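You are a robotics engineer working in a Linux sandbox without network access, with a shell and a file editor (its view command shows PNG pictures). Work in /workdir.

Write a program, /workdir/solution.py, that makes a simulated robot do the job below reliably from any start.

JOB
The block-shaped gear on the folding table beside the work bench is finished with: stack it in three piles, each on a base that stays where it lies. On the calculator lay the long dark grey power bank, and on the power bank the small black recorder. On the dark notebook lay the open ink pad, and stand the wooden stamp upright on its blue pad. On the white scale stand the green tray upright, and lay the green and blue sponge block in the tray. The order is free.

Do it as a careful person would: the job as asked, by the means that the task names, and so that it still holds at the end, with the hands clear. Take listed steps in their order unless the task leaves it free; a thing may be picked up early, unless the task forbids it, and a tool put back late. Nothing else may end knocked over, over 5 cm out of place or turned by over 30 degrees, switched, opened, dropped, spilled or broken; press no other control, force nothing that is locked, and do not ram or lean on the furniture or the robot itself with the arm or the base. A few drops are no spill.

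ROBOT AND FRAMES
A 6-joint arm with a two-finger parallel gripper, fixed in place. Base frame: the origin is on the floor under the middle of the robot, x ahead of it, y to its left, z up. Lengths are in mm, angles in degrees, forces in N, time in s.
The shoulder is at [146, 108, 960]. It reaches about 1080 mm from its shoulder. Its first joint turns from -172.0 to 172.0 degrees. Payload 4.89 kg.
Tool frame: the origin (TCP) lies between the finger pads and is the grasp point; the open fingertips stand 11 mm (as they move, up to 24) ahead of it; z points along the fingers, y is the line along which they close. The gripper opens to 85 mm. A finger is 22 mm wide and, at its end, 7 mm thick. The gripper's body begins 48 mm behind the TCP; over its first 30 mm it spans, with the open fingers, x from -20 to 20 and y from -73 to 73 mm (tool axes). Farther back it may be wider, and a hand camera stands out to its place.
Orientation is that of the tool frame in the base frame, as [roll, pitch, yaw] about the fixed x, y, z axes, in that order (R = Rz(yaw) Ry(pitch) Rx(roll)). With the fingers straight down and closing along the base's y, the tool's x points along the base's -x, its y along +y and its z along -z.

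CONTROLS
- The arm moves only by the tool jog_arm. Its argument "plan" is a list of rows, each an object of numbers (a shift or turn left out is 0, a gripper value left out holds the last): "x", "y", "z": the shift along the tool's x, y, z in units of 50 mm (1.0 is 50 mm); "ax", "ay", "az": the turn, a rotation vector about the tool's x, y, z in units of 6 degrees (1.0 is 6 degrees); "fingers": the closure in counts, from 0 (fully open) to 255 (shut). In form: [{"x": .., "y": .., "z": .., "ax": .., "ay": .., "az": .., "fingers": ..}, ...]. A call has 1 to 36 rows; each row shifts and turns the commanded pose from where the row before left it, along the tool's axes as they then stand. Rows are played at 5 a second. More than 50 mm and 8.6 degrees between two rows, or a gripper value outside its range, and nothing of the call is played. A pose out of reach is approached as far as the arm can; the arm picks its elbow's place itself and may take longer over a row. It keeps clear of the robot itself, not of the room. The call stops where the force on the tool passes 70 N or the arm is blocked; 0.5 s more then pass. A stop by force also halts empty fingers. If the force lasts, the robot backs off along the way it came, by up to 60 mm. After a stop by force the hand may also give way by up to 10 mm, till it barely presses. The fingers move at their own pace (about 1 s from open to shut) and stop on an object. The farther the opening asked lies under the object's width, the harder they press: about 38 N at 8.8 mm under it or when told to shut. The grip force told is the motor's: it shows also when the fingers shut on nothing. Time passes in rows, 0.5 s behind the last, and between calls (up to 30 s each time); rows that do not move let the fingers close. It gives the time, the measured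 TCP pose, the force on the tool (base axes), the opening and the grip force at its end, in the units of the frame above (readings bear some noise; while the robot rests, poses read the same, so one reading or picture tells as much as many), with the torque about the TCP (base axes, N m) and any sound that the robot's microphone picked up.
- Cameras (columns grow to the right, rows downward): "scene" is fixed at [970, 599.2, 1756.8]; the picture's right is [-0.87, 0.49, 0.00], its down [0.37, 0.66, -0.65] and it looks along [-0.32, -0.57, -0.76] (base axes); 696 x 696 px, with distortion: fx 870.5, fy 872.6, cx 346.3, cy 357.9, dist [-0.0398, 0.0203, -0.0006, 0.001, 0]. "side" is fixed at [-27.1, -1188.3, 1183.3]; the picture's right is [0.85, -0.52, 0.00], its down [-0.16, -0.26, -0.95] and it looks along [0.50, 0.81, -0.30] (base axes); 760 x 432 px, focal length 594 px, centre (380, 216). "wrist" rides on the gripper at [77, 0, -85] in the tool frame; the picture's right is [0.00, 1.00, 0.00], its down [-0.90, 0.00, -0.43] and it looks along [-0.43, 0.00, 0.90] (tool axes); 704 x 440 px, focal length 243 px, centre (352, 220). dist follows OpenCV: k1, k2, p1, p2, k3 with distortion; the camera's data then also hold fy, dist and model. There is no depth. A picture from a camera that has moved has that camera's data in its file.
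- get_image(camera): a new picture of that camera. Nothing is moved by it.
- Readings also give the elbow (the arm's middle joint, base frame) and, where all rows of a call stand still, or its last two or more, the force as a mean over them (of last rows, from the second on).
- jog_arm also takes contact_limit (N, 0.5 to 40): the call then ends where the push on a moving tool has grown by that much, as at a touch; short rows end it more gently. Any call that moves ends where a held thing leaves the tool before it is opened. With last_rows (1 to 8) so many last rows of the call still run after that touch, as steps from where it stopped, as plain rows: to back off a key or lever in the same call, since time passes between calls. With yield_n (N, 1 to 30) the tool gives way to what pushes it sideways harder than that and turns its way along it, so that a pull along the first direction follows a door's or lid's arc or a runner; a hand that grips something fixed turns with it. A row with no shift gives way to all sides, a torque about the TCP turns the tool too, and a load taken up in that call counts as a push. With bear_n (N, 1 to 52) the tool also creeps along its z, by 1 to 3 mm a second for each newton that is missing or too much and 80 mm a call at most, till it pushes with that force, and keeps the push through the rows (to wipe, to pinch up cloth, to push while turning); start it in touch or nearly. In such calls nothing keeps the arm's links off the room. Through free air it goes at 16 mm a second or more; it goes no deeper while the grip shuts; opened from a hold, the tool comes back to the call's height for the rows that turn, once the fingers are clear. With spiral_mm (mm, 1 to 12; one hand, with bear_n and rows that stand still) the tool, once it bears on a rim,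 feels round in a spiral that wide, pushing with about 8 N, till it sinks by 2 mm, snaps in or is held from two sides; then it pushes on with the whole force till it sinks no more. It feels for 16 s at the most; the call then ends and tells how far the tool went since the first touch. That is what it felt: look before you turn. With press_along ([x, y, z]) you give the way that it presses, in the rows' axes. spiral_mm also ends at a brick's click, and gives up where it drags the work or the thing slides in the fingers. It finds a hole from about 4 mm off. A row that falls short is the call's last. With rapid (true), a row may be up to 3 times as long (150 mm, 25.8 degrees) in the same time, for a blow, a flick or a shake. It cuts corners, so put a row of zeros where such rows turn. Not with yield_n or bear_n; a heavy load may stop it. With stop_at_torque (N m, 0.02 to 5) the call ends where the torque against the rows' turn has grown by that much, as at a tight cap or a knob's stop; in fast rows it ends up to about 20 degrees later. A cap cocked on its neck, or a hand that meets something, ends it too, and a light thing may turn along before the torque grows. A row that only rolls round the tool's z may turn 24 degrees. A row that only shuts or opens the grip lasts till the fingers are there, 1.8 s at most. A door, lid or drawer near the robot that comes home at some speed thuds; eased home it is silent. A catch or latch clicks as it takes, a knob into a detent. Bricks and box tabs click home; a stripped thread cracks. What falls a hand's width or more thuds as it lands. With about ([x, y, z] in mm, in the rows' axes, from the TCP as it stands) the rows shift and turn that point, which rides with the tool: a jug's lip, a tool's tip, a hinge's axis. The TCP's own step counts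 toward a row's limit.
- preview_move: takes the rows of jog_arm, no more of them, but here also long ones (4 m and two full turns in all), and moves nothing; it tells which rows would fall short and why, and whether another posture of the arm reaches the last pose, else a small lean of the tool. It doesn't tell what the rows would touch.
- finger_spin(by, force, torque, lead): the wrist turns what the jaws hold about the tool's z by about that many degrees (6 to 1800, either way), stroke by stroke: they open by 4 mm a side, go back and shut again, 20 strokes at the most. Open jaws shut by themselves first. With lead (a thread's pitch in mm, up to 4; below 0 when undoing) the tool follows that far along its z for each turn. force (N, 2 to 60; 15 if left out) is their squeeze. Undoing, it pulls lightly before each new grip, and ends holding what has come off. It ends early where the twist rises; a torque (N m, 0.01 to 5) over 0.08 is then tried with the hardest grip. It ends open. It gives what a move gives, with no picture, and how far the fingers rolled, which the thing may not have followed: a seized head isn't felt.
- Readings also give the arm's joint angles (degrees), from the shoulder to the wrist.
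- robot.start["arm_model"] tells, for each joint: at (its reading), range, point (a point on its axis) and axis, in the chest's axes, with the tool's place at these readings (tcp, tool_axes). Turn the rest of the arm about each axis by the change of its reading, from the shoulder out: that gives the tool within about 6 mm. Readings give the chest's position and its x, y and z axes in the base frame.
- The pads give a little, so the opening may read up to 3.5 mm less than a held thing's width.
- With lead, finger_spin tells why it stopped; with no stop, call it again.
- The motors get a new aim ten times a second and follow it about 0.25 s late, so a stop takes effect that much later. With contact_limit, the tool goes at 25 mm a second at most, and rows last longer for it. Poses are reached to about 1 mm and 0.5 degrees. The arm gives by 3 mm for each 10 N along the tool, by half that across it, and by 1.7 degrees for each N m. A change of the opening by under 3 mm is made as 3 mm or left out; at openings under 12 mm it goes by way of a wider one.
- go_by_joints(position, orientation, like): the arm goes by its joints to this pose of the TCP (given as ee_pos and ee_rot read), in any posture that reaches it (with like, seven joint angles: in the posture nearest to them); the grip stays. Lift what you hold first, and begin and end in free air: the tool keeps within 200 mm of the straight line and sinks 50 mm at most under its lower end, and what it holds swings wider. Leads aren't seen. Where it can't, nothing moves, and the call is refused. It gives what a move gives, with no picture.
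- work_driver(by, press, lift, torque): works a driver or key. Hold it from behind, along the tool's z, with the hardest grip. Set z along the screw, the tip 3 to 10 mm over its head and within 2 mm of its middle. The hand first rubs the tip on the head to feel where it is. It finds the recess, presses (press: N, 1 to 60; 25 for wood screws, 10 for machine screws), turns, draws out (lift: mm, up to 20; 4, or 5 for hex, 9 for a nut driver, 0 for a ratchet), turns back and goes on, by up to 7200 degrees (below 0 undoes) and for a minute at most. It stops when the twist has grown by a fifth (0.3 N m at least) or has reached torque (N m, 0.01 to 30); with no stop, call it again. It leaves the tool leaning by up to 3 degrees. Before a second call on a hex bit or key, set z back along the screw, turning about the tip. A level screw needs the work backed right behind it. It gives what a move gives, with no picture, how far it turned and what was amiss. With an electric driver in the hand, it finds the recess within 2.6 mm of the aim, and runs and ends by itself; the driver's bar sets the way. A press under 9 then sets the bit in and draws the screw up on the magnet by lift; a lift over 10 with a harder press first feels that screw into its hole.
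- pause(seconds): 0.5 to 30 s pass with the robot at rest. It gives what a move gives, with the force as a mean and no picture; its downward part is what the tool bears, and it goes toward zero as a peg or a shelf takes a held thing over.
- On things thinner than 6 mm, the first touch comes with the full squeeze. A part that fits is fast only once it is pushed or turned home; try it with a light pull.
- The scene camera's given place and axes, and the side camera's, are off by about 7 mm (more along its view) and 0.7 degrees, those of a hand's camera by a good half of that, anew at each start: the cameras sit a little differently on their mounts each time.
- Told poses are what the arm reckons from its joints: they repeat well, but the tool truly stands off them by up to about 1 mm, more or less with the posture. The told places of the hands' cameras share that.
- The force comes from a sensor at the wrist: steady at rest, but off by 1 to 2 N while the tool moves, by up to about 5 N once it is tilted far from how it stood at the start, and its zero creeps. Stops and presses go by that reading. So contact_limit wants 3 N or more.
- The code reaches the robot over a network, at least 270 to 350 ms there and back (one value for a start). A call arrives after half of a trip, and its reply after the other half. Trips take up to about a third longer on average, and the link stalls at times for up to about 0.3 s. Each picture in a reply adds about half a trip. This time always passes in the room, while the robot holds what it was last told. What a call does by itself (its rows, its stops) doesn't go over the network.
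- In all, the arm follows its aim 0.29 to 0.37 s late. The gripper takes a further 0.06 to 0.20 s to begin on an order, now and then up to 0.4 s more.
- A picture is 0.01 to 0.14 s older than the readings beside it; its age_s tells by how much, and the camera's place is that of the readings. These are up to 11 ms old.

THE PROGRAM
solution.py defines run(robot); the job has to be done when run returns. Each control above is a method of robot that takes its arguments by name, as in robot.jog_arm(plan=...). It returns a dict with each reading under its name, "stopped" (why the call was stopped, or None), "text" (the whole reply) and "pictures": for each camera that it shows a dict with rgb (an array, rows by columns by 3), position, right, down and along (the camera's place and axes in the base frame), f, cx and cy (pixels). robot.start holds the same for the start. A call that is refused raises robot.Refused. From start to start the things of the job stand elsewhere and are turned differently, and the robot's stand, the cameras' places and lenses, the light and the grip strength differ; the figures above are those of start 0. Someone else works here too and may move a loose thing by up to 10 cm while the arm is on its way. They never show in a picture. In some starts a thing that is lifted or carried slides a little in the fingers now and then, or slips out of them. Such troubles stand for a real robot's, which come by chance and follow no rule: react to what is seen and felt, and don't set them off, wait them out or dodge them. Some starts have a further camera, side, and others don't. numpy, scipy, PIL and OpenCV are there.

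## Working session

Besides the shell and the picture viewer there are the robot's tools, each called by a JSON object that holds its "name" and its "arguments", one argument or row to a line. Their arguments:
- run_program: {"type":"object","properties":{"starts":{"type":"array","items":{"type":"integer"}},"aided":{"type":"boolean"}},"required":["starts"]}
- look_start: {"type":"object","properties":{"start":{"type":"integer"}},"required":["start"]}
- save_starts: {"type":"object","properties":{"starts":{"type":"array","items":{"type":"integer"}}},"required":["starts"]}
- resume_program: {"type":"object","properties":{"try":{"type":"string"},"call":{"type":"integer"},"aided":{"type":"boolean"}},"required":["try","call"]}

Start 0 reads:
t: 0.0
ee_pos: [435.0, -129.5, 995.4]
ee_rot: [180.0, 0.0, 180.0]
ft_force: [0.0, 0.0, 0.0]
wrist_torque: [0.0, 0.0, 0.0]
width: 85.1
grasp_force: 0.0
joint angles: [-38.8, -12.8, 0.0, 123.3, 110.5, 90.0, -38.8]
elbow: [-9.1, 63.9, 1374.1]
chest position: [-0.0, 0.2, 959.9]
chest axes: [[1.0, -0.0002, 0.0], [0.0002, 1.0, 0.0], [0.0, 0.0, 1.0]]
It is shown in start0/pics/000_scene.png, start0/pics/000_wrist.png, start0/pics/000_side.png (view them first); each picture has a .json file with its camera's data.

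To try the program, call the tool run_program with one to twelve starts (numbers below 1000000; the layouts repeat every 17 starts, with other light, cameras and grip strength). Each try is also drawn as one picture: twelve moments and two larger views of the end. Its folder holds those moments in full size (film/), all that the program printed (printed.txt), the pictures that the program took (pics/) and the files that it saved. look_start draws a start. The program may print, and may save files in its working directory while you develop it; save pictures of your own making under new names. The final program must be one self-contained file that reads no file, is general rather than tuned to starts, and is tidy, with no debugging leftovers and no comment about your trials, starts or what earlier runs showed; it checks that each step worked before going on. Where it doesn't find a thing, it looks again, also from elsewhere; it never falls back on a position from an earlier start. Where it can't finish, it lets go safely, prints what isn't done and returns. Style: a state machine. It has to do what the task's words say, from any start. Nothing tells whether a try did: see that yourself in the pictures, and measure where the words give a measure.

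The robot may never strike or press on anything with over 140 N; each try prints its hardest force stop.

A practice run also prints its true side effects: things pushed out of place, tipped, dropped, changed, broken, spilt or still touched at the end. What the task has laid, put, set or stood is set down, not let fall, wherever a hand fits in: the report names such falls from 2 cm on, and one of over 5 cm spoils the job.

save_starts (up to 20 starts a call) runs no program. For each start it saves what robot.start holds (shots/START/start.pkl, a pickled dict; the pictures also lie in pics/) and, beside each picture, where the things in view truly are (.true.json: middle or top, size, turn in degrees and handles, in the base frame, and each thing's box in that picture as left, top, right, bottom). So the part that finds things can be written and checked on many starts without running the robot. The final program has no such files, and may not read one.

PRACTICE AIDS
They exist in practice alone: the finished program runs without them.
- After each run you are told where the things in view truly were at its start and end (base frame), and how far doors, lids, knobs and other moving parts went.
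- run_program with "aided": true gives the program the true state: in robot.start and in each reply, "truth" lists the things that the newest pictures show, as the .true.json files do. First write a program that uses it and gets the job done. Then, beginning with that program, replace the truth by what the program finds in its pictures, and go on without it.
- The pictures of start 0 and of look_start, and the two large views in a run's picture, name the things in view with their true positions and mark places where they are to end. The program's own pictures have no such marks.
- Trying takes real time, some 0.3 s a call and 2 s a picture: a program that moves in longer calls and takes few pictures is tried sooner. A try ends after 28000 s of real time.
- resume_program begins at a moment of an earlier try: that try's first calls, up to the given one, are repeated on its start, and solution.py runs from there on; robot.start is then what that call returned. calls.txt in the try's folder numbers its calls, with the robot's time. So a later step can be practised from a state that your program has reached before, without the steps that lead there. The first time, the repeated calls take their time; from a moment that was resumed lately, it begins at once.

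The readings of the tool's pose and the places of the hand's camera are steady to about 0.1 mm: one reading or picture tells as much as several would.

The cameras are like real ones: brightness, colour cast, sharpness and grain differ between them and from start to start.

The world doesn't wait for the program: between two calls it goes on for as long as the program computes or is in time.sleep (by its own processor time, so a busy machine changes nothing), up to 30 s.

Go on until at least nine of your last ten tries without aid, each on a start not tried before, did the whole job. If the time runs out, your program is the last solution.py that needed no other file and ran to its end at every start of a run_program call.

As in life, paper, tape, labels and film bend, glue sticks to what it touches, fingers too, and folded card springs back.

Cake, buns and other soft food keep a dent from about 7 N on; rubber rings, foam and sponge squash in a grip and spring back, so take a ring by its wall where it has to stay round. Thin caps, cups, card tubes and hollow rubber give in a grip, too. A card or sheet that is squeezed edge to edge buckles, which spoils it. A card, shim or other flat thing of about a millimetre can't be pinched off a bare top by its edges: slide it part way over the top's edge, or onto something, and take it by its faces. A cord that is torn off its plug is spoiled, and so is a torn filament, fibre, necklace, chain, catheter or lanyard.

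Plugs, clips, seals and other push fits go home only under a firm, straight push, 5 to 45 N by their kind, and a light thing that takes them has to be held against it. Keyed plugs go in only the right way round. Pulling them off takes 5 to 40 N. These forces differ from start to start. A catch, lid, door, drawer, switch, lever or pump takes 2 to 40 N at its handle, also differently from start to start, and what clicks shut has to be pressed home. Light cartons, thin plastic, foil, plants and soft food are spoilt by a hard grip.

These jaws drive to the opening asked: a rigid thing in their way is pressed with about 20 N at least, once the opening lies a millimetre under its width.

```bash
cd /workdir; ls -laR . | head -50; cat start0/pics/*.json; nproc; free -g; python3 -c "import sys, numpy, scipy, cv2, PIL; print(sys.version, numpy.__version__, scipy.__version__, cv2.__version__, PIL.__version__)"; pip list 2>/dev/null
```

```text
.:
total 16
drwxr-xr-x  4 agent agent 4096 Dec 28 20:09 .
drwxr-xr-x 22 root  root  4096 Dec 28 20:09 ..
drwxr-xr-x  2 agent agent 4096 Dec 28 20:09 pics
drwxr-xr-x  3 agent agent 4096 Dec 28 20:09 start0

./pics:
total 8
drwxr-xr-x 2 agent agent 4096 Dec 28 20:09 .
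drwxr-xr-x 4 agent agent 4096 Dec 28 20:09 ..

./start0:
total 12
drwxr-xr-x 3 agent agent 4096 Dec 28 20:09 .
drwxr-xr-x 4 agent agent 4096 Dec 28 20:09 ..
drwxr-xr-x 2 agent agent 4096 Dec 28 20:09 pics

./start0/pics:
total 1624
drwxr-xr-x 2 agent agent   4096 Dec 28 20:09 .
drwxr-xr-x 3 agent agent   4096 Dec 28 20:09 ..
-rw-r--r-- 1 agent agent    272 Jan  1  1970 000_scene.json
-rw-r--r-- 1 agent agent 693822 Jan  1  1970 000_scene.png
-rw-r--r-- 1 agent agent    195 Jan  1  1970 000_side.json
-rw-r--r-- 1 agent agent 456732 Jan  1  1970 000_side.png
-rw-r--r-- 1 agent agent    193 Jan  1  1970 000_wrist.json
-rw-r--r-- 1 agent agent 486973 Jan  1  1970 000_wrist.png
{"position": [970.0, 599.2, 1756.8], "right": [-0.8713, 0.4908, 0.0], "down": [0.3735, 0.663, -0.6488], "along": [-0.3184, -0.5653, -0.761], "f": 870.5, "cx": 346.3, "cy": 357.9, "fy": 872.6, "dist": [-0.0398, 0.0203, -0.0006, 0.001, 0], "model": "radial", "age_s": 0.096}{"position": [-27.1, -1188.3, 1183.3], "right": [0.8512, -0.5248, 0.0], "down": [-0.16, -0.2596, -0.9524], "along": [0.4998, 0.8107, -0.305], "f": 593.5, "cx": 380.0, "cy": 216.0, "age_s": 0.113}{"position": [358.0, -129.3, 1080.0], "right": [0.0009, 1.0, 0.0015], "down": [0.9024, -0.0014, 0.4307], "along": [0.4307, 0.001, -0.9024], "f": 242.6, "cx": 352.0, "cy": 220.0, "age_s": 0.031}2
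               total        used        free      shared  buff/cache   available
Mem:               3           0           3           0           0           3
Swap:              0           0           0
3.13.15 (main, Aug  5 2026, 12:25:43) [GCC 15.3.0] 2.3.5 1.16.1 4.12.0 12.3.0
```

View /workdir/start0/pics/000_scene.png

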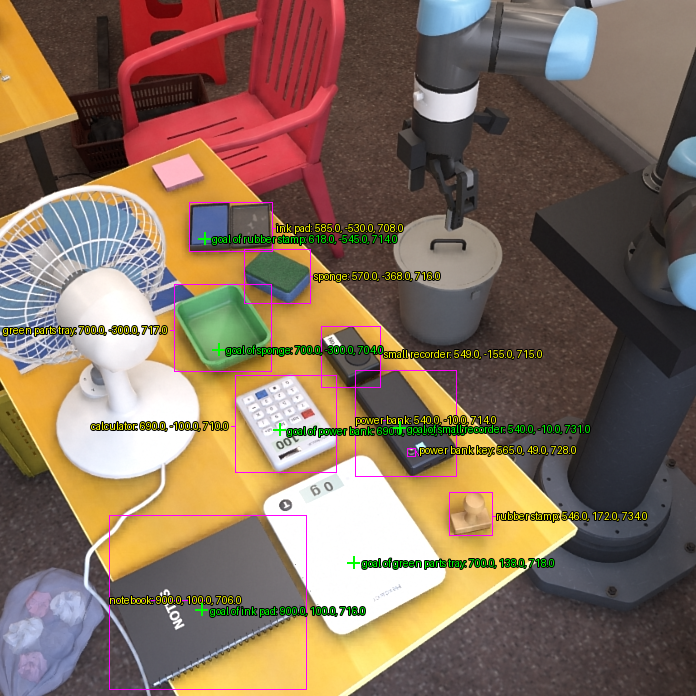

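View /workdir/start0/pics/000_wrist.png

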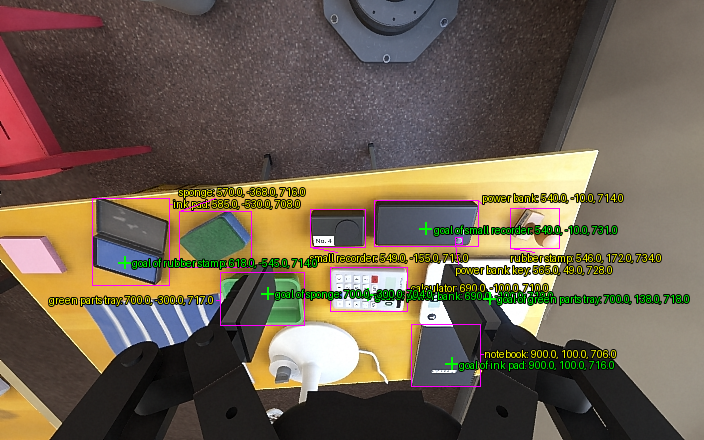

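View /workdir/start0/pics/000_side.png

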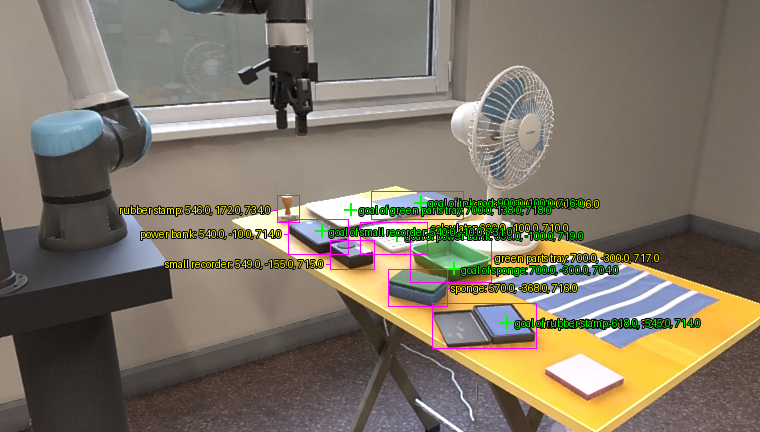

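{"name": "save_starts", "arguments": {
  "starts": [0,1,2,3,4,5,6,7,8,9,10,11,12,13,14,15,16]
}}

```text
shots/0: start.pkl, pics/000_scene.true.json, pics/000_wrist.true.json, pics/000_side.true.json
shots/1: start.pkl, pics/000_scene.true.json, pics/000_wrist.true.json, pics/000_side.true.json
shots/2: start.pkl, pics/000_scene.true.json, pics/000_wrist.true.json, pics/000_side.true.json
shots/3: start.pkl, pics/000_scene.true.json, pics/000_wrist.true.json, pics/000_side.true.json
shots/4: start.pkl, pics/000_scene.true.json, pics/000_wrist.true.json, pics/000_side.true.json
shots/5: start.pkl, pics/000_scene.true.json, pics/000_wrist.true.json, pics/000_side.true.json
shots/6: start.pkl, pics/000_scene.true.json, pics/000_wrist.true.json, pics/000_side.true.json
shots/7: start.pkl, pics/000_scene.true.json, pics/000_wrist.true.json, pics/000_side.true.json
shots/8: start.pkl, pics/000_scene.true.json, pics/000_wrist.true.json, pics/000_side.true.json
shots/9: start.pkl, pics/000_scene.true.json, pics/000_wrist.true.json, pics/000_side.true.json
shots/10: start.pkl, pics/000_scene.true.json, pics/000_wrist.true.json, pics/000_side.true.json
shots/11: start.pkl, pics/000_scene.true.json, pics/000_wrist.true.json, pics/000_side.true.json
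shots/12: start.pkl, pics/000_scene.true.json, pics/000_wrist.true.json, pics/000_side.true.json
shots/13: start.pkl, pics/000_scene.true.json, pics/000_wrist.true.json, pics/000_side.true.json
shots/14: start.pkl, pics/000_scene.true.json, pics/000_wrist.true.json, pics/000_side.true.json
shots/15: start.pkl, pics/000_scene.true.json, pics/000_wrist.true.json, pics/000_side.true.json
shots/16: start.pkl, pics/000_scene.true.json, pics/000_wrist.true.json, pics/000_side.true.json
```

```bash
cd /workdir; ls -R shots/0; cat shots/0/pics/000_scene.true.json; echo; python3 -c "
import pickle
s=pickle.load(open('shots/0/start.pkl','rb'))
for k,v in s.items():
    if k=='pictures':
        for c,p in v.items():
            print(c,{a:(b if a!='rgb' else b.shape) for a,b in p.items()})
    else: print(k,':',v)
"
```

```text
shots/0:
pics
start.pkl

shots/0/pics:
000_scene.json
000_scene.png
000_scene.true.json
000_side.json
000_side.png
000_side.true.json
000_wrist.json
000_wrist.png
000_wrist.true.json
{"time_s": 0.0, "things": [{"name": "power bank", "centre": [540.0, -10.0, 714.0], "size": [78.0, 165.0, 28.0], "yaw": 0.0, "tilt": 0, "foot_top_z": [700.0, 728.0], "box": [355, 370, 456, 476]}, {"name": "calculator", "centre": [690.0, -100.0, 710.0], "size": [100.0, 145.0, 20.0], "yaw": 0.0, "tilt": 0, "foot_top_z": [700.0, 720.0], "box": [235, 375, 336, 472]}, {"name": "small recorder", "centre": [549.0, -155.0, 715.0], "size": [60.0, 90.0, 30.0], "yaw": 0.0, "tilt": 0, "foot_top_z": [700.0, 730.0], "box": [321, 326, 380, 387]}, {"name": "ink pad", "centre": [585.0, -530.0, 708.0], "size": [110.0, 144.0, 16.0], "yaw": 66.0, "tilt": 0, "foot_top_z": [700.0, 716.0], "box": [189, 202, 272, 251]}, {"name": "notebook", "centre": [900.0, 100.0, 706.0], "size": [155.0, 210.0, 13.0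], "yaw": -90.0, "tilt": 0, "foot_top_z": [700.0, 713.0], "box": [109, 515, 306, 689]}, {"name": "rubber stamp", "centre": [546.0, 172.0, 734.0], "size": [52.0, 29.0, 69.0], "yaw": -17.0, "tilt": 0, "foot_top_z": [700.0, 769.0], "box": [449, 492, 492, 535]}, {"name": "ink pad", "top": [618.0, -545.0, 714.0], "size": [96.0, 58.0], "yaw": 66.0}, {"name": "green parts tray", "centre": [700.0, -300.0, 717.0], "size": [140.0, 110.0, 35.0], "yaw": -90.0, "tilt": 0, "foot_top_z": [700.0, 735.0], "box": [174, 284, 271, 371]}, {"name": "kitchen scale pan", "top": [700.0, 138.0, 718.0], "size": [146.0, 140.0], "yaw": 0.0}, {"name": "sponge", "centre": [570.0, -368.0, 716.0], "corners": [[617.0, -394.0, 703.0], [576.0, -315.0, 717.0], [523.0, -342.0, 703.0], [564.0, -422.0, 703.0]], "top_z": 732.0, "box": [244, 249, 310, 303]}, {"name": "pass tray", "top": [700.0, -300.0, 704.0], "size": [122.0, 92.0], "yaw": -90.0}, {"name": "power bank key", "centre": [565.0, 49.0, 728.0], "handles": [[565.0, 49.0, 730.0]], "moves": "slides", "axis": [0.0, 0.0, -1.0], "now": -0.0, "shut_open": [0.0, 2.0], "box": [407, 448, 415, 456]}]}
stopped : None
text : t: 0.0
ee_pos: [435.0, -129.5, 995.4]
ee_rot: [180.0, 0.0, 180.0]
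ft_force: [0.0, 0.0, 0.0]
wrist_torque: [0.0, 0.0, 0.0]
width: 85.1
grasp_force: 0.0
joint angles: [-38.8, -12.8, 0.0, 123.3, 110.5, 90.0, -38.8]
elbow: [-9.1, 63.9, 1374.1]
chest position: [-0.0, 0.2, 959.9]
chest axes: [[1.0, -0.0002, 0.0], [0.0002, 1.0, 0.0], [0.0, 0.0, 1.0]]
t : 0.0
ee_pos : [435.0, -129.5, 995.4]
ee_rot : [180.0, 0.0, 180.0]
ft_force : [0.0, 0.0, 0.0]
wrist_torque : [0.0, 0.0, 0.0]
width : 85.1
grasp_force : 0.0
joint angles : [-38.8, -12.8, 0.0, 123.3, 110.5, 90.0, -38.8]
elbow : [-9.1, 63.9, 1374.1]
chest position : [-0.0, 0.2, 959.9]
chest axes : [[1.0, -0.0002, 0.0], [0.0002, 1.0, 0.0], [0.0, 0.0, 1.0]]
scene {'position': array([ 970. ,  599.2, 1756.8]), 'right': array([-0.8713,  0.4908,  0.    ]), 'down': array([ 0.3735,  0.663 , -0.6488]), 'along': array([-0.3184, -0.5653, -0.761 ]), 'f': 870.5, 'cx': 346.3, 'cy': 357.9, 'fy': 872.6, 'dist': array([-0.0398,  0.0203, -0.0006,  0.001 ,  0.    ]), 'model': 'radial', 'age_s': 0.096, 'rgb': (696, 696, 3)}
wrist {'position': array([ 358. , -129.3, 1080. ]), 'right': array([9.0e-04, 1.0e+00, 1.5e-03]), 'down': array([ 0.9024, -0.0014,  0.4307]), 'along': array([ 0.4307,  0.001 , -0.9024]), 'f': 242.6, 'cx': 352.0, 'cy': 220.0, 'age_s': 0.031, 'rgb': (440, 704, 3)}
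side {'position': array([  -27.1, -1188.3,  1183.3]), 'right': array([ 0.8512, -0.5248,  0.    ]), 'down': array([-0.16  , -0.2596, -0.9524]), 'along': array([ 0.4998,  0.8107, -0.305 ]), 'f': 593.5, 'cx': 380.0, 'cy': 216.0, 'age_s': 0.113, 'rgb': (432, 760, 3)}
arm_model : {'at': [-38.75, -12.77, 0.0, 123.26, 110.52, 90.03, -38.76], 'range': [[-170.0, 170.0], [-95.0, 112.0], [0.0, 0.0], [2.0, 164.0], [-66.0, 273.0], [-170.0, 170.0], [-175.0, 175.0]], 'point': [[60.0, 0.0, 0.0], [146.4, 107.6, 0.0], [146.4, 107.6, 0.0], [-8.9, 64.2, 414.5], [277.5, -165.6, 277.3], [357.0, -66.6, 277.3], [435.0, -129.2, 177.3]], 'axis': [[0.0, 0.0, 1.0], [0.6259, 0.7799, 0.0], [0.0, 0.0, 0.0], [0.6259, 0.7799, 0.0], [-0.6259, -0.7799, 0.0], [-0.7799, 0.6259, -0.0006], [0.0002, -0.0008, -1.0]], 'slides': [False, False, False, False, False, False, False], 'tcp': [435.0, -129.3, 35.3], 'tool_axes': [[-1.0, -0.0002, -0.0002], [-0.0002, 1.0, -0.0008], [0.0002, -0.0008, -1.0]]}
```

```bash
cd /workdir; cat > /tmp/tab.py <<'E'
import json,pickle,glob,numpy as np
for s in range(17):
    st=pickle.load(open(f'shots/{s}/start.pkl','rb'))
    print('==',s,st['ee_pos'],st['ee_rot'],st['chest position'],st['joint angles'],{c:(p['rgb'].shape[:2],round(p['f']),p['position'].tolist()) for c,p in st['pictures'].items()})
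    T={}
    for f in glob.glob(f'shots/{s}/pics/*.true.json'):
        for t in json.load(open(f))['things']:
            T[t['name']+('_top' if 'top' in t else '')]=t
    for k,t in sorted(T.items()):
        print('   ',k,t.get('centre',t.get('top')),t.get('size'),t.get('yaw'),t.get('corners',''), t.get('foot_top_z',t.get('top_z','')))
E
python3 /tmp/tab.py
```

```text
== 0 [435.0, -129.5, 995.4] [180.0, 0.0, 180.0] [-0.0, 0.2, 959.9] [-38.8, -12.8, 0.0, 123.3, 110.5, 90.0, -38.8] {'scene': ((696, 696), 870, [970.0, 599.2, 1756.8]), 'wrist': ((440, 704), 243, [358.0, -129.3, 1080.0]), 'side': ((432, 760), 594, [-27.1, -1188.3, 1183.3])}
    calculator [690.0, -100.0, 710.0] [100.0, 145.0, 20.0] 0.0  [700.0, 720.0]
    green parts tray [700.0, -300.0, 717.0] [140.0, 110.0, 35.0] -90.0  [700.0, 735.0]
    ink pad [585.0, -530.0, 708.0] [110.0, 144.0, 16.0] 66.0  [700.0, 716.0]
    ink pad_top [618.0, -545.0, 714.0] [96.0, 58.0] 66.0  
    kitchen scale pan_top [700.0, 138.0, 718.0] [146.0, 140.0] 0.0  
    notebook [900.0, 100.0, 706.0] [155.0, 210.0, 13.0] -90.0  [700.0, 713.0]
    pass tray_top [700.0, -300.0, 704.0] [122.0, 92.0] -90.0  
    power bank [540.0, -10.0, 714.0] [78.0, 165.0, 28.0] 0.0  [700.0, 728.0]
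    power bank key [565.0, 49.0, 728.0] None None  
    rubber stamp [546.0, 172.0, 734.0] [52.0, 29.0, 69.0] -17.0  [700.0, 769.0]
    small recorder [549.0, -155.0, 715.0] [60.0, 90.0, 30.0] 0.0  [700.0, 730.0]
    sponge [570.0, -368.0, 716.0] None None [[617.0, -394.0, 703.0], [576.0, -315.0, 717.0], [523.0, -342.0, 703.0], [564.0, -422.0, 703.0]] 732.0
== 1 [319.9, -306.0, 969.8] [180.0, 0.1, -180.0] [-0.2, 0.1, 960.1] [-69.2, -10.4, 0.0, 125.5, 115.2, 90.0, -69.2] {'scene': ((696, 696), 572, [667.3, 511.0, 1457.4]), 'wrist': ((440, 704), 243, [242.6, -306.0, 1054.4]), 'side': ((432, 760), 515, [450.9, -871.0, 1193.3])}
    calculator [740.0, -50.0, 710.0] [100.0, 145.0, 20.0] 0.0  [700.0, 720.0]
    green parts tray [750.0, -250.0, 717.0] [140.0, 110.0, 35.0] -90.0  [700.0, 735.0]
    ink pad [658.0, -415.0, 708.0] [110.0, 144.0, 16.0] 94.0  [700.0, 716.0]
    ink pad_top [694.0, -412.0, 714.0] [96.0, 58.0] 94.0  
    kitchen scale pan_top [750.0, 188.0, 718.0] [146.0, 140.0] 0.0  
    notebook [932.0, 122.0, 706.0] [155.0, 210.0, 13.0] 180.0  [700.0, 713.0]
    pass tray_top [750.0, -250.0, 704.0] [122.0, 92.0] -90.0  
    power bank [590.0, 40.0, 714.0] [78.0, 165.0, 28.0] 0.0  [700.0, 728.0]
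    rubber stamp [523.0, 185.0, 734.0] [52.0, 29.0, 69.0] 171.0  [700.0, 769.0]
    small recorder [624.0, -123.0, 715.0] [60.0, 90.0, 30.0] 134.0  [700.0, 730.0]
    sponge [589.0, -241.0, 716.0] None None [[640.0, -259.0, 703.0], [625.0, -201.0, 717.0], [538.0, -223.0, 729.0], [553.0, -281.0, 703.0]] 732.0
== 2 [569.3, -12.5, 929.2] [179.9, -0.1, -179.9] [0.0, -0.0, 959.9] [-16.7, 8.2, 0.0, 114.1, 122.1, 89.9, -16.8] {'scene': ((696, 696), 630, [277.7, -701.4, 1464.3]), 'wrist': ((440, 704), 243, [492.7, -12.6, 1014.2]), 'side': ((432, 760), 510, [682.7, 647.6, 1155.5])}
    calculator [740.0, -100.0, 710.0] [100.0, 145.0, 20.0] 0.0  [700.0, 720.0]
    desk fan [939.0, -215.0, 899.0] [268.0, 220.0, 399.0] 10.0  [700.0, 1099.0]
    green parts tray [750.0, -300.0, 717.0] [140.0, 110.0, 35.0] -90.0  [700.0, 735.0]
    ink pad [643.0, -524.0, 708.0] [110.0, 144.0, 16.0] 77.0  [700.0, 716.0]
    ink pad_top [678.0, -532.0, 714.0] [96.0, 58.0] 77.0  
    kitchen scale [750.0, 120.0, 709.0] [170.0, 220.0, 18.0] 0.0  [700.0, 718.0]
    kitchen scale pan_top [750.0, 138.0, 718.0] [146.0, 140.0] 0.0  
    kitchen scale tare button [805.0, 34.0, 719.0] None None  
    notebook [950.0, 100.0, 706.0] [155.0, 210.0, 13.0] -90.0  [700.0, 713.0]
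    pass tray_top [750.0, -300.0, 704.0] [122.0, 92.0] -90.0  
    power bank [576.0, -43.0, 714.0] [78.0, 165.0, 28.0] 150.0  [700.0, 728.0]
    power bank key [525.0, -81.0, 728.0] None None  
    rubber stamp [584.0, 125.0, 734.0] [52.0, 29.0, 69.0] -97.0  [700.0, 769.0]
    small recorder [620.0, -219.0, 715.0] [60.0, 90.0, 30.0] 180.0  [700.0, 730.0]
    sponge [628.0, -383.0, 716.0] None None [[658.0, -428.0, 703.0], [658.0, -338.0, 717.0], [598.0, -338.0, 703.0], [599.0, -428.0, 703.0]] 732.0
== 3 [560.8, 1.4, 1019.2] [-180.0, 0.0, -180.0] [0.1, 0.1, 960.0] [-15.3, 1.4, 0.0, 106.9, 108.3, 90.0, -15.4] {'scene': ((696, 696), 850, [-25.6, -849.9, 1710.4]), 'wrist': ((440, 704), 243, [483.9, 1.7, 1104.3]), 'side': ((432, 760), 514, [295.4, -995.4, 1183.7])}
    calculator [690.0, -150.0, 710.0] [100.0, 145.0, 20.0] 0.0  [700.0, 720.0]
    green parts tray [700.0, -350.0, 717.0] [140.0, 110.0, 35.0] -90.0  [700.0, 735.0]
    ink pad [568.0, -568.0, 708.0] [110.0, 144.0, 16.0] 108.0  [700.0, 716.0]
    ink pad_top [603.0, -557.0, 714.0] [96.0, 58.0] 108.0  
    kitchen scale [700.0, 70.0, 709.0] [170.0, 220.0, 18.0] 0.0  [700.0, 718.0]
    kitchen scale pan_top [700.0, 88.0, 718.0] [146.0, 140.0] 0.0  
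    kitchen scale tare button [755.0, -16.0, 719.0] None None  
    notebook [900.0, 50.0, 706.0] [155.0, 210.0, 13.0] -90.0  [700.0, 713.0]
    pass tray_top [700.0, -350.0, 704.0] [122.0, 92.0] -90.0  
    power bank [540.0, -60.0, 714.0] [78.0, 165.0, 28.0] 0.0  [700.0, 728.0]
    power bank key [565.0, -1.0, 728.0] None None  
    rubber stamp [538.0, 84.0, 734.0] [52.0, 29.0, 69.0] -156.0  [700.0, 769.0]
    small recorder [549.0, -246.0, 715.0] [60.0, 90.0, 30.0] -124.0  [700.0, 730.0]
    sponge [542.0, -415.0, 716.0] None None [[595.0, -408.0, 729.0], [556.0, -363.0, 703.0], [489.0, -422.0, 703.0], [528.0, -467.0, 717.0]] 732.0
== 4 [283.0, -392.4, 1000.0] [-180.0, 0.0, -180.0] [-0.1, -0.0, 960.1] [-77.6, -4.7, 0.0, 115.8, 111.2, 90.0, -77.6] {'scene': ((696, 696), 576, [491.4, 397.2, 1552.8]), 'wrist': ((440, 704), 243, [206.6, -392.3, 1085.0]), 'side': ((432, 760), 594, [36.8, -851.9, 1119.3])}
    calculator [655.0, -120.0, 710.0] [100.0, 145.0, 20.0] -12.0  [700.0, 720.0]
    green parts tray [700.0, -300.0, 717.0] [140.0, 110.0, 35.0] -90.0  [700.0, 735.0]
    ink pad [606.0, -542.0, 708.0] [110.0, 144.0, 16.0] -131.0  [700.0, 716.0]
    ink pad_top [578.0, -518.0, 714.0] [96.0, 58.0] -131.0  
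    kitchen scale pan_top [700.0, 138.0, 718.0] [146.0, 140.0] 0.0  
    notebook [904.0, 67.0, 706.0] [155.0, 210.0, 13.0] 3.0  [700.0, 713.0]
    pass tray_top [700.0, -300.0, 704.0] [122.0, 92.0] -90.0  
    power bank [511.0, -55.0, 714.0] [78.0, 165.0, 28.0] -161.0  [700.0, 728.0]
    power bank key [507.0, -119.0, 728.0] None None  
    rubber stamp [487.0, 214.0, 734.0] [52.0, 29.0, 69.0] -21.0  [700.0, 769.0]
    small recorder [530.0, -220.0, 715.0] [60.0, 90.0, 30.0] 173.0  [700.0, 730.0]
    sponge [547.0, -348.0, 716.0] None None [[578.0, -392.0, 703.0], [576.0, -303.0, 717.0], [516.0, -304.0, 703.0], [518.0, -394.0, 703.0]] 732.0
== 5 [372.8, -329.7, 958.6] [-180.0, 0.0, 180.0] [0.2, 0.1, 959.9] [-63.6, -1.6, 0.0, 119.6, 118.0, 90.0, -63.6] {'scene': ((696, 696), 783, [1075.8, 412.9, 1924.5]), 'wrist': ((440, 704), 243, [296.3, -329.9, 1043.6]), 'side': ((432, 760), 463, [654.0, 661.0, 1243.4])}
    calculator [690.0, -100.0, 710.0] [100.0, 145.0, 20.0] 0.0  [700.0, 720.0]
    green parts tray [700.0, -300.0, 717.0] [140.0, 110.0, 35.0] -90.0  [700.0, 735.0]
    ink pad [627.0, -611.0, 708.0] [110.0, 144.0, 16.0] -88.0  [700.0, 716.0]
    ink pad_top [591.0, -612.0, 714.0] [96.0, 58.0] -88.0  
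    kitchen scale pan_top [700.0, 138.0, 718.0] [146.0, 140.0] 0.0  
    notebook [918.0, 125.0, 706.0] [155.0, 210.0, 13.0] -177.0  [700.0, 713.0]
    pass tray_top [700.0, -300.0, 704.0] [122.0, 92.0] -90.0  
    power bank [538.0, 1.0, 714.0] [78.0, 165.0, 28.0] -17.0  [700.0, 728.0]
    rubber stamp [501.0, 203.0, 734.0] [52.0, 29.0, 69.0] 83.0  [700.0, 769.0]
    small recorder [524.0, -176.0, 715.0] [60.0, 90.0, 30.0] -99.0  [700.0, 730.0]
    sponge [600.0, -458.0, 716.0] None None [[652.0, -471.0, 703.0], [592.0, -405.0, 729.0], [548.0, -445.0, 703.0], [608.0, -511.0, 703.0]] 732.0
== 6 [403.9, -406.1, 999.1] [-180.0, 0.0, 180.0] [0.1, 0.1, 960.1] [-64.3, 6.6, 0.0, 104.5, 111.1, 90.0, -64.3] {'scene': ((696, 696), 620, [866.6, 401.8, 1521.6]), 'wrist': ((440, 704), 243, [327.2, -405.9, 1084.2]), 'side': ((432, 760), 518, [371.4, -962.6, 1180.9])}
    calculator [740.0, -100.0, 710.0] [100.0, 145.0, 20.0] 0.0  [700.0, 720.0]
    green parts tray [750.0, -300.0, 717.0] [140.0, 110.0, 35.0] -90.0  [700.0, 735.0]
    ink pad [675.0, -517.0, 708.0] [110.0, 144.0, 16.0] -20.0  [700.0, 716.0]
    ink pad_top [663.0, -551.0, 714.0] [96.0, 58.0] -20.0  
    kitchen scale pan_top [750.0, 138.0, 718.0] [146.0, 140.0] 0.0  
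    notebook [950.0, 100.0, 706.0] [155.0, 210.0, 13.0] -90.0  [700.0, 713.0]
    pass tray_top [750.0, -300.0, 704.0] [122.0, 92.0] -90.0  
    power bank [574.0, -20.0, 714.0] [78.0, 165.0, 28.0] 19.0  [700.0, 728.0]
    rubber stamp [565.0, 202.0, 734.0] [52.0, 29.0, 69.0] 59.0  [700.0, 769.0]
    small recorder [605.0, -204.0, 715.0] [60.0, 90.0, 30.0] -64.0  [700.0, 730.0]
    sponge [625.0, -353.0, 716.0] None None [[659.0, -395.0, 703.0], [650.0, -305.0, 729.0], [591.0, -311.0, 703.0], [600.0, -401.0, 703.0]] 732.0
== 7 [378.5, -490.3, 955.0] [-180.0, 0.0, -180.0] [0.1, 0.0, 960.0] [-70.2, 15.9, 0.0, 100.1, 116.0, 90.0, -70.2] {'scene': ((696, 696), 538, [620.1, 457.4, 1491.9]), 'wrist': ((440, 704), 243, [301.9, -490.0, 1039.8]), 'side': ((432, 760), 591, [372.5, -977.8, 1105.9])}
    calculator [740.0, -100.0, 710.0] [100.0, 145.0, 20.0] 0.0  [700.0, 720.0]
    green parts tray [750.0, -300.0, 717.0] [140.0, 110.0, 35.0] -90.0  [700.0, 735.0]
    ink pad [686.0, -487.0, 708.0] [110.0, 144.0, 16.0] 174.0  [700.0, 716.0]
    ink pad_top [690.0, -451.0, 714.0] [96.0, 58.0] 174.0  
    kitchen scale pan_top [750.0, 138.0, 718.0] [146.0, 140.0] 0.0  
    notebook [958.0, 106.0, 706.0] [155.0, 210.0, 13.0] -91.0  [700.0, 713.0]
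    pass tray_top [750.0, -300.0, 704.0] [122.0, 92.0] -90.0  
    power bank [571.0, -23.0, 714.0] [78.0, 165.0, 28.0] 14.0  [700.0, 728.0]
    rubber stamp [529.0, 178.0, 734.0] [52.0, 29.0, 69.0] -118.0  [700.0, 769.0]
    small recorder [600.0, -180.0, 715.0] [60.0, 90.0, 30.0] -90.0  [700.0, 730.0]
    sponge [635.0, -283.0, 716.0] None None [[670.0, -324.0, 703.0], [659.0, -235.0, 717.0], [600.0, -242.0, 703.0], [611.0, -331.0, 703.0]] 732.0
    sticky notes [660.0, -720.0, 705.0] [76.0, 76.0, 10.0] -90.0  [700.0, 710.0]
== 8 [631.8, 114.8, 1011.9] [-180.0, 0.0, 179.9] [-0.2, -0.1, 960.0] [-1.9, 12.9, 0.0, 95.0, 107.8, 90.0, -1.9] {'scene': ((696, 696), 693, [401.3, -977.2, 1314.2]), 'wrist': ((440, 704), 243, [555.0, 115.0, 1096.8]), 'side': ((432, 760), 563, [1130.3, 586.0, 1029.2])}
    calculator [740.0, -150.0, 710.0] [100.0, 145.0, 20.0] 0.0  [700.0, 720.0]
    green parts tray [750.0, -350.0, 717.0] [140.0, 110.0, 35.0] -90.0  [700.0, 735.0]
    ink pad [621.0, -574.0, 708.0] [110.0, 144.0, 16.0] 107.0  [700.0, 716.0]
    ink pad_top [656.0, -564.0, 714.0] [96.0, 58.0] 107.0  
    kitchen scale [750.0, 70.0, 709.0] [170.0, 220.0, 18.0] 0.0  [700.0, 718.0]
    kitchen scale pan_top [750.0, 88.0, 718.0] [146.0, 140.0] 0.0  
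    kitchen scale tare button [805.0, -16.0, 719.0] None None  
    notebook [942.0, 105.0, 706.0] [155.0, 210.0, 13.0] -175.0  [700.0, 713.0]
    pass tray_top [750.0, -350.0, 704.0] [122.0, 92.0] -90.0  
    power bank [590.0, -60.0, 714.0] [78.0, 165.0, 28.0] 0.0  [700.0, 728.0]
    power bank key [615.0, -1.0, 728.0] None None  
    rubber stamp [555.0, 144.0, 734.0] [52.0, 29.0, 69.0] -177.0  [700.0, 769.0]
    small recorder [638.0, -271.0, 715.0] [60.0, 90.0, 30.0] 4.0  [700.0, 730.0]
    sponge [604.0, -400.0, 716.0] None None [[653.0, -422.0, 717.0], [606.0, -346.0, 729.0], [555.0, -378.0, 717.0], [602.0, -454.0, 703.0]] 732.0
== 9 [607.7, 151.5, 944.9] [-180.0, 0.0, -180.0] [-0.2, 0.1, 960.0] [1.8, 14.5, 0.0, 103.6, 118.1, 90.0, 1.8] {'scene': ((696, 696), 617, [606.8, -836.0, 1554.9]), 'wrist': ((440, 704), 243, [530.7, 151.6, 1029.9]), 'side': ((432, 760), 594, [260.1, -1041.3, 1052.9])}
    calculator [690.0, -150.0, 710.0] [100.0, 145.0, 20.0] 0.0  [700.0, 720.0]
    green parts tray [700.0, -350.0, 717.0] [140.0, 110.0, 35.0] -90.0  [700.0, 735.0]
    ink pad [589.0, -572.0, 708.0] [110.0, 144.0, 16.0] 58.0  [700.0, 716.0]
    ink pad_top [620.0, -591.0, 714.0] [96.0, 58.0] 58.0  
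    kitchen scale [700.0, 70.0, 709.0] [170.0, 220.0, 18.0] 0.0  [700.0, 718.0]
    kitchen scale pan_top [700.0, 88.0, 718.0] [146.0, 140.0] 0.0  
    kitchen scale tare button [755.0, -16.0, 719.0] None None  
    notebook [900.0, 50.0, 706.0] [155.0, 210.0, 13.0] -90.0  [700.0, 713.0]
    pass tray_top [700.0, -350.0, 704.0] [122.0, 92.0] -90.0  
    power bank [540.0, -60.0, 714.0] [78.0, 165.0, 28.0] 0.0  [700.0, 728.0]
    power bank key [565.0, -1.0, 728.0] None None  
    rubber stamp [479.0, 150.0, 734.0] [52.0, 29.0, 69.0] -78.0  [700.0, 769.0]
    small recorder [540.0, -210.0, 715.0] [60.0, 90.0, 30.0] 141.0  [700.0, 730.0]
    sponge [550.0, -328.0, 716.0] None None [[602.0, -341.0, 703.0], [582.0, -285.0, 703.0], [498.0, -314.0, 717.0], [518.0, -371.0, 703.0]] 732.0
== 10 [531.8, 175.4, 975.8] [179.9, 0.0, -180.0] [-0.0, 0.0, 960.0] [4.9, 4.1, 0.0, 111.0, 115.0, 89.9, 4.9] {'scene': ((696, 696), 674, [338.4, -966.8, 1348.3]), 'wrist': ((440, 704), 243, [455.3, 175.2, 1060.9]), 'side': ((432, 760), 594, [-259.5, -1001.8, 1373.1])}
    calculator [657.0, -138.0, 710.0] [100.0, 145.0, 20.0] 176.0  [700.0, 720.0]
    green parts tray [700.0, -300.0, 717.0] [140.0, 110.0, 35.0] -90.0  [700.0, 735.0]
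    ink pad [626.0, -593.0, 708.0] [110.0, 144.0, 16.0] -92.0  [700.0, 716.0]
    ink pad_top [590.0, -592.0, 714.0] [96.0, 58.0] -92.0  
    kitchen scale [700.0, 120.0, 709.0] [170.0, 220.0, 18.0] 0.0  [700.0, 718.0]
    kitchen scale pan_top [700.0, 138.0, 718.0] [146.0, 140.0] 0.0  
    kitchen scale tare button [755.0, 34.0, 719.0] None None  
    notebook [910.0, 179.0, 706.0] [155.0, 210.0, 13.0] 0.0  [700.0, 713.0]
    pass tray_top [700.0, -300.0, 704.0] [122.0, 92.0] -90.0  
    power bank [540.0, -10.0, 714.0] [78.0, 165.0, 28.0] 0.0  [700.0, 728.0]
    power bank key [565.0, 49.0, 728.0] None None  
    rubber stamp [483.0, 220.0, 734.0] [52.0, 29.0, 69.0] 85.0  [700.0, 769.0]
    small recorder [537.0, -202.0, 715.0] [60.0, 90.0, 30.0] 154.0  [700.0, 730.0]
    sponge [585.0, -326.0, 716.0] None None [[620.0, -367.0, 703.0], [610.0, -278.0, 717.0], [550.0, -285.0, 703.0], [561.0, -374.0, 703.0]] 732.0
== 11 [558.5, -141.3, 940.5] [180.0, 0.0, -180.0] [0.0, 0.1, 959.9] [-30.8, 8.4, 0.0, 111.9, 120.3, 90.0, -30.8] {'scene': ((696, 696), 594, [648.0, -810.3, 1487.8]), 'wrist': ((440, 704), 243, [481.3, -141.6, 1025.5]), 'side': ((432, 760), 493, [682.4, 689.7, 1179.2])}
    calculator [790.0, -50.0, 710.0] [100.0, 145.0, 20.0] 0.0  [700.0, 720.0]
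    desk fan vanes [996.0, -206.0, 965.0] None None  
    folding table [849.0, -201.0, 350.0] [1060.0, 550.0, 700.0] -84.0  [0.0, 700.0]
    green parts tray [800.0, -250.0, 717.0] [140.0, 110.0, 35.0] -90.0  [700.0, 735.0]
    ink pad [718.0, -518.0, 708.0] [110.0, 144.0, 16.0] -2.0  [700.0, 716.0]
    ink pad_top [716.0, -554.0, 714.0] [96.0, 58.0] -2.0  
    kitchen scale pan_top [800.0, 188.0, 718.0] [146.0, 140.0] 0.0  
    kitchen scale tare button [855.0, 84.0, 719.0] None None  
    notebook [1000.0, 150.0, 706.0] [155.0, 210.0, 13.0] -90.0  [700.0, 713.0]
    pass tray_top [800.0, -250.0, 704.0] [122.0, 92.0] -90.0  
    power bank [657.0, 23.0, 714.0] [78.0, 165.0, 28.0] 3.0  [700.0, 728.0]
    power bank key [679.0, 83.0, 728.0] None None  
    rubber stamp [627.0, 250.0, 734.0] [52.0, 29.0, 69.0] 92.0  [700.0, 769.0]
    small recorder [625.0, -129.0, 715.0] [60.0, 90.0, 30.0] 178.0  [700.0, 730.0]
    sponge [648.0, -319.0, 716.0] None None [[702.0, -315.0, 703.0], [665.0, -268.0, 717.0], [594.0, -323.0, 729.0], [631.0, -370.0, 717.0]] 732.0
== 12 [500.7, 217.7, 939.2] [180.0, 0.0, -179.9] [-0.0, 0.1, 960.1] [10.4, 5.0, 0.0, 116.0, 121.1, 90.0, 10.4] {'scene': ((696, 696), 638, [998.9, 512.4, 1353.4]), 'wrist': ((440, 704), 243, [423.8, 217.6, 1023.8]), 'side': ((432, 760), 594, [253.9, -1023.0, 1028.7])}
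    calculator [740.0, -100.0, 710.0] [100.0, 145.0, 20.0] 0.0  [700.0, 720.0]
    green parts tray [750.0, -300.0, 717.0] [140.0, 110.0, 35.0] -90.0  [700.0, 735.0]
    ink pad [667.0, -584.0, 708.0] [110.0, 144.0, 16.0] -172.0  [700.0, 716.0]
    ink pad_top [662.0, -548.0, 714.0] [96.0, 58.0] -172.0  
    kitchen scale [750.0, 120.0, 709.0] [170.0, 220.0, 18.0] 0.0  [700.0, 718.0]
    kitchen scale pan_top [750.0, 138.0, 718.0] [146.0, 140.0] 0.0  
    kitchen scale tare button [805.0, 34.0, 719.0] None None  
    notebook [950.0, 100.0, 706.0] [155.0, 210.0, 13.0] -90.0  [700.0, 713.0]
    pass tray_top [750.0, -300.0, 704.0] [122.0, 92.0] -90.0  
    power bank [590.0, -10.0, 714.0] [78.0, 165.0, 28.0] 0.0  [700.0, 728.0]
    power bank key [615.0, 49.0, 728.0] None None  
    rubber stamp [591.0, 134.0, 734.0] [52.0, 29.0, 69.0] 56.0  [700.0, 769.0]
    small recorder [605.0, -213.0, 715.0] [60.0, 90.0, 30.0] -60.0  [700.0, 730.0]
    sponge [605.0, -355.0, 716.0] None None [[643.0, -317.0, 703.0], [584.0, -305.0, 703.0], [567.0, -393.0, 717.0], [626.0, -405.0, 703.0]] 732.0
== 13 [640.4, 71.1, 964.2] [180.0, 0.0, 180.0] [-0.0, -0.1, 959.9] [-6.2, 15.4, 0.0, 99.2, 114.7, 90.0, -6.2] {'scene': ((696, 696), 601, [1028.4, 366.0, 1548.8]), 'wrist': ((440, 704), 243, [564.1, 71.2, 1049.1]), 'side': ((432, 760), 594, [293.8, -1238.9, 1268.6])}
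    calculator [790.0, -50.0, 710.0] [100.0, 145.0, 20.0] 0.0  [700.0, 720.0]
    green parts tray [800.0, -250.0, 717.0] [140.0, 110.0, 35.0] -90.0  [700.0, 735.0]
    ink pad [729.0, -489.0, 708.0] [110.0, 144.0, 16.0] -88.0  [700.0, 716.0]
    ink pad_top [693.0, -490.0, 714.0] [96.0, 58.0] -88.0  
    kitchen scale [800.0, 170.0, 709.0] [170.0, 220.0, 18.0] 0.0  [700.0, 718.0]
    kitchen scale pan_top [800.0, 188.0, 718.0] [146.0, 140.0] 0.0  
    kitchen scale tare button [855.0, 84.0, 719.0] None None  
    notebook [1000.0, 150.0, 706.0] [155.0, 210.0, 13.0] -90.0  [700.0, 713.0]
    pass tray_top [800.0, -250.0, 704.0] [122.0, 92.0] -90.0  
    power bank [626.0, 1.0, 714.0] [78.0, 165.0, 28.0] -87.0  [700.0, 728.0]
    power bank key [686.0, -21.0, 728.0] None None  
    rubber stamp [567.0, 225.0, 734.0] [52.0, 29.0, 69.0] 130.0  [700.0, 769.0]
    small recorder [650.0, -130.0, 715.0] [60.0, 90.0, 30.0] -90.0  [700.0, 730.0]
    sponge [635.0, -218.0, 716.0] None None [[684.0, -196.0, 717.0], [596.0, -181.0, 729.0], [586.0, -240.0, 703.0], [674.0, -255.0, 703.0]] 732.0
== 14 [532.3, -66.9, 929.3] [180.0, 0.0, 179.9] [-0.2, 0.1, 959.9] [-24.3, 3.9, 0.0, 119.0, 122.8, 90.0, -24.3] {'scene': ((696, 696), 626, [771.5, -732.7, 1584.8]), 'wrist': ((440, 704), 243, [455.2, -66.7, 1014.5]), 'side': ((432, 760), 535, [749.6, 608.0, 1142.1])}
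    calculator [740.0, -150.0, 710.0] [100.0, 145.0, 20.0] 0.0  [700.0, 720.0]
    green parts tray [750.0, -350.0, 717.0] [140.0, 110.0, 35.0] -90.0  [700.0, 735.0]
    ink pad [628.0, -532.0, 708.0] [110.0, 144.0, 16.0] -169.0  [700.0, 716.0]
    ink pad_top [621.0, -496.0, 714.0] [96.0, 58.0] -169.0  
    kitchen scale [750.0, 70.0, 709.0] [170.0, 220.0, 18.0] 0.0  [700.0, 718.0]
    kitchen scale pan_top [750.0, 88.0, 718.0] [146.0, 140.0] 0.0  
    kitchen scale tare button [805.0, -16.0, 719.0] None None  
    notebook [950.0, 50.0, 706.0] [155.0, 210.0, 13.0] -90.0  [700.0, 713.0]
    pass tray_top [750.0, -350.0, 704.0] [122.0, 92.0] -90.0  
    power bank [590.0, -60.0, 714.0] [78.0, 165.0, 28.0] 0.0  [700.0, 728.0]
    power bank key [615.0, -1.0, 728.0] None None  
    rubber stamp [529.0, 97.0, 734.0] [52.0, 29.0, 69.0] 166.0  [700.0, 769.0]
    small recorder [574.0, -220.0, 715.0] [60.0, 90.0, 30.0] -92.0  [700.0, 730.0]
    sponge [589.0, -331.0, 716.0] None None [[640.0, -315.0, 717.0], [594.0, -277.0, 703.0], [538.0, -347.0, 703.0], [584.0, -385.0, 703.0]] 732.0
== 15 [437.9, -472.4, 973.5] [180.0, 0.0, 180.0] [-0.1, 0.1, 960.0] [-64.1, 17.5, 0.0, 95.0, 112.5, 90.0, -64.1] {'scene': ((696, 696), 584, [747.1, 673.1, 1306.1]), 'wrist': ((440, 704), 243, [360.9, -472.6, 1058.3]), 'side': ((432, 760), 594, [485.1, -1006.3, 1067.3])}
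    calculator [740.0, -50.0, 710.0] [100.0, 145.0, 20.0] 0.0  [700.0, 720.0]
    green parts tray [750.0, -250.0, 717.0] [140.0, 110.0, 35.0] -90.0  [700.0, 735.0]
    ink pad [696.0, -473.0, 708.0] [110.0, 144.0, 16.0] 178.0  [700.0, 716.0]
    ink pad_top [697.0, -437.0, 714.0] [96.0, 58.0] 178.0  
    kitchen scale pan_top [750.0, 188.0, 718.0] [146.0, 140.0] 0.0  
    notebook [959.0, 116.0, 706.0] [155.0, 210.0, 13.0] -162.0  [700.0, 713.0]
    pass tray_top [750.0, -250.0, 704.0] [122.0, 92.0] -90.0  
    power bank [590.0, 40.0, 714.0] [78.0, 165.0, 28.0] 0.0  [700.0, 728.0]
    rubber stamp [510.0, 255.0, 734.0] [52.0, 29.0, 69.0] -159.0  [700.0, 769.0]
    small recorder [623.0, -128.0, 715.0] [60.0, 90.0, 30.0] -2.0  [700.0, 730.0]
    sponge [642.0, -260.0, 716.0] None None [[680.0, -298.0, 703.0], [663.0, -210.0, 703.0], [604.0, -222.0, 717.0], [621.0, -310.0, 729.0]] 732.0
    sticky notes [660.0, -670.0, 705.0] [76.0, 76.0, 10.0] -90.0  [700.0, 710.0]
== 16 [409.8, -403.4, 991.4] [180.0, 0.0, -180.0] [0.0, 0.0, 960.0] [-63.6, 7.3, 0.0, 104.9, 112.2, 90.0, -63.6] {'scene': ((696, 696), 578, [499.4, 394.6, 1545.5]), 'wrist': ((440, 704), 243, [332.7, -403.3, 1076.3]), 'side': ((432, 760), 594, [275.0, -1289.7, 1279.6])}
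    calculator [740.0, -100.0, 710.0] [100.0, 145.0, 20.0] 0.0  [700.0, 720.0]
    green parts tray [750.0, -300.0, 717.0] [140.0, 110.0, 35.0] -90.0  [700.0, 735.0]
    ink pad [634.0, -533.0, 708.0] [110.0, 144.0, 16.0] 63.0  [700.0, 716.0]
    ink pad_top [666.0, -550.0, 714.0] [96.0, 58.0] 63.0  
    kitchen scale pan_top [750.0, 138.0, 718.0] [146.0, 140.0] 0.0  
    notebook [950.0, 100.0, 706.0] [155.0, 210.0, 13.0] -90.0  [700.0, 713.0]
    pass tray_top [750.0, -300.0, 704.0] [122.0, 92.0] -90.0  
    power bank [566.0, -34.0, 714.0] [78.0, 165.0, 28.0] -173.0  [700.0, 728.0]
    power bank key [549.0, -96.0, 728.0] None None  
    rubber stamp [587.0, 233.0, 734.0] [52.0, 29.0, 69.0] 106.0  [700.0, 769.0]
    small recorder [603.0, -194.0, 715.0] [60.0, 90.0, 30.0] 24.0  [700.0, 730.0]
    sponge [629.0, -347.0, 716.0] None None [[676.0, -374.0, 717.0], [672.0, -314.0, 703.0], [582.0, -320.0, 703.0], [586.0, -380.0, 703.0]] 732.0
```

```bash
cd /workdir; mkdir -p /tmp/v; cat > /tmp/mont.py <<'E'
import pickle,numpy as np,cv2,sys
def load(s): return pickle.load(open(f'/workdir/shots/{s}/start.pkl','rb'))
for name,rng in (('a',range(0,6)),('b',range(6,12)),('c',range(12,17))):
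    ims=[]
    for s in rng:
        im=load(s)['pictures']['scene']['rgb'][:,:,::-1].copy()
        im=cv2.resize(im,(660,660)); cv2.putText(im,str(s),(10,30),0,1,(0,255,255),2); ims.append(im)
    while len(ims)<6: ims.append(np.zeros_like(ims[0]))
    cv2.imwrite(f'/tmp/v/scene_{name}.png',np.vstack([np.hstack(ims[:3]),np.hstack(ims[3:])]))
E
python3 /tmp/mont.py
```

```text
(no output)
```

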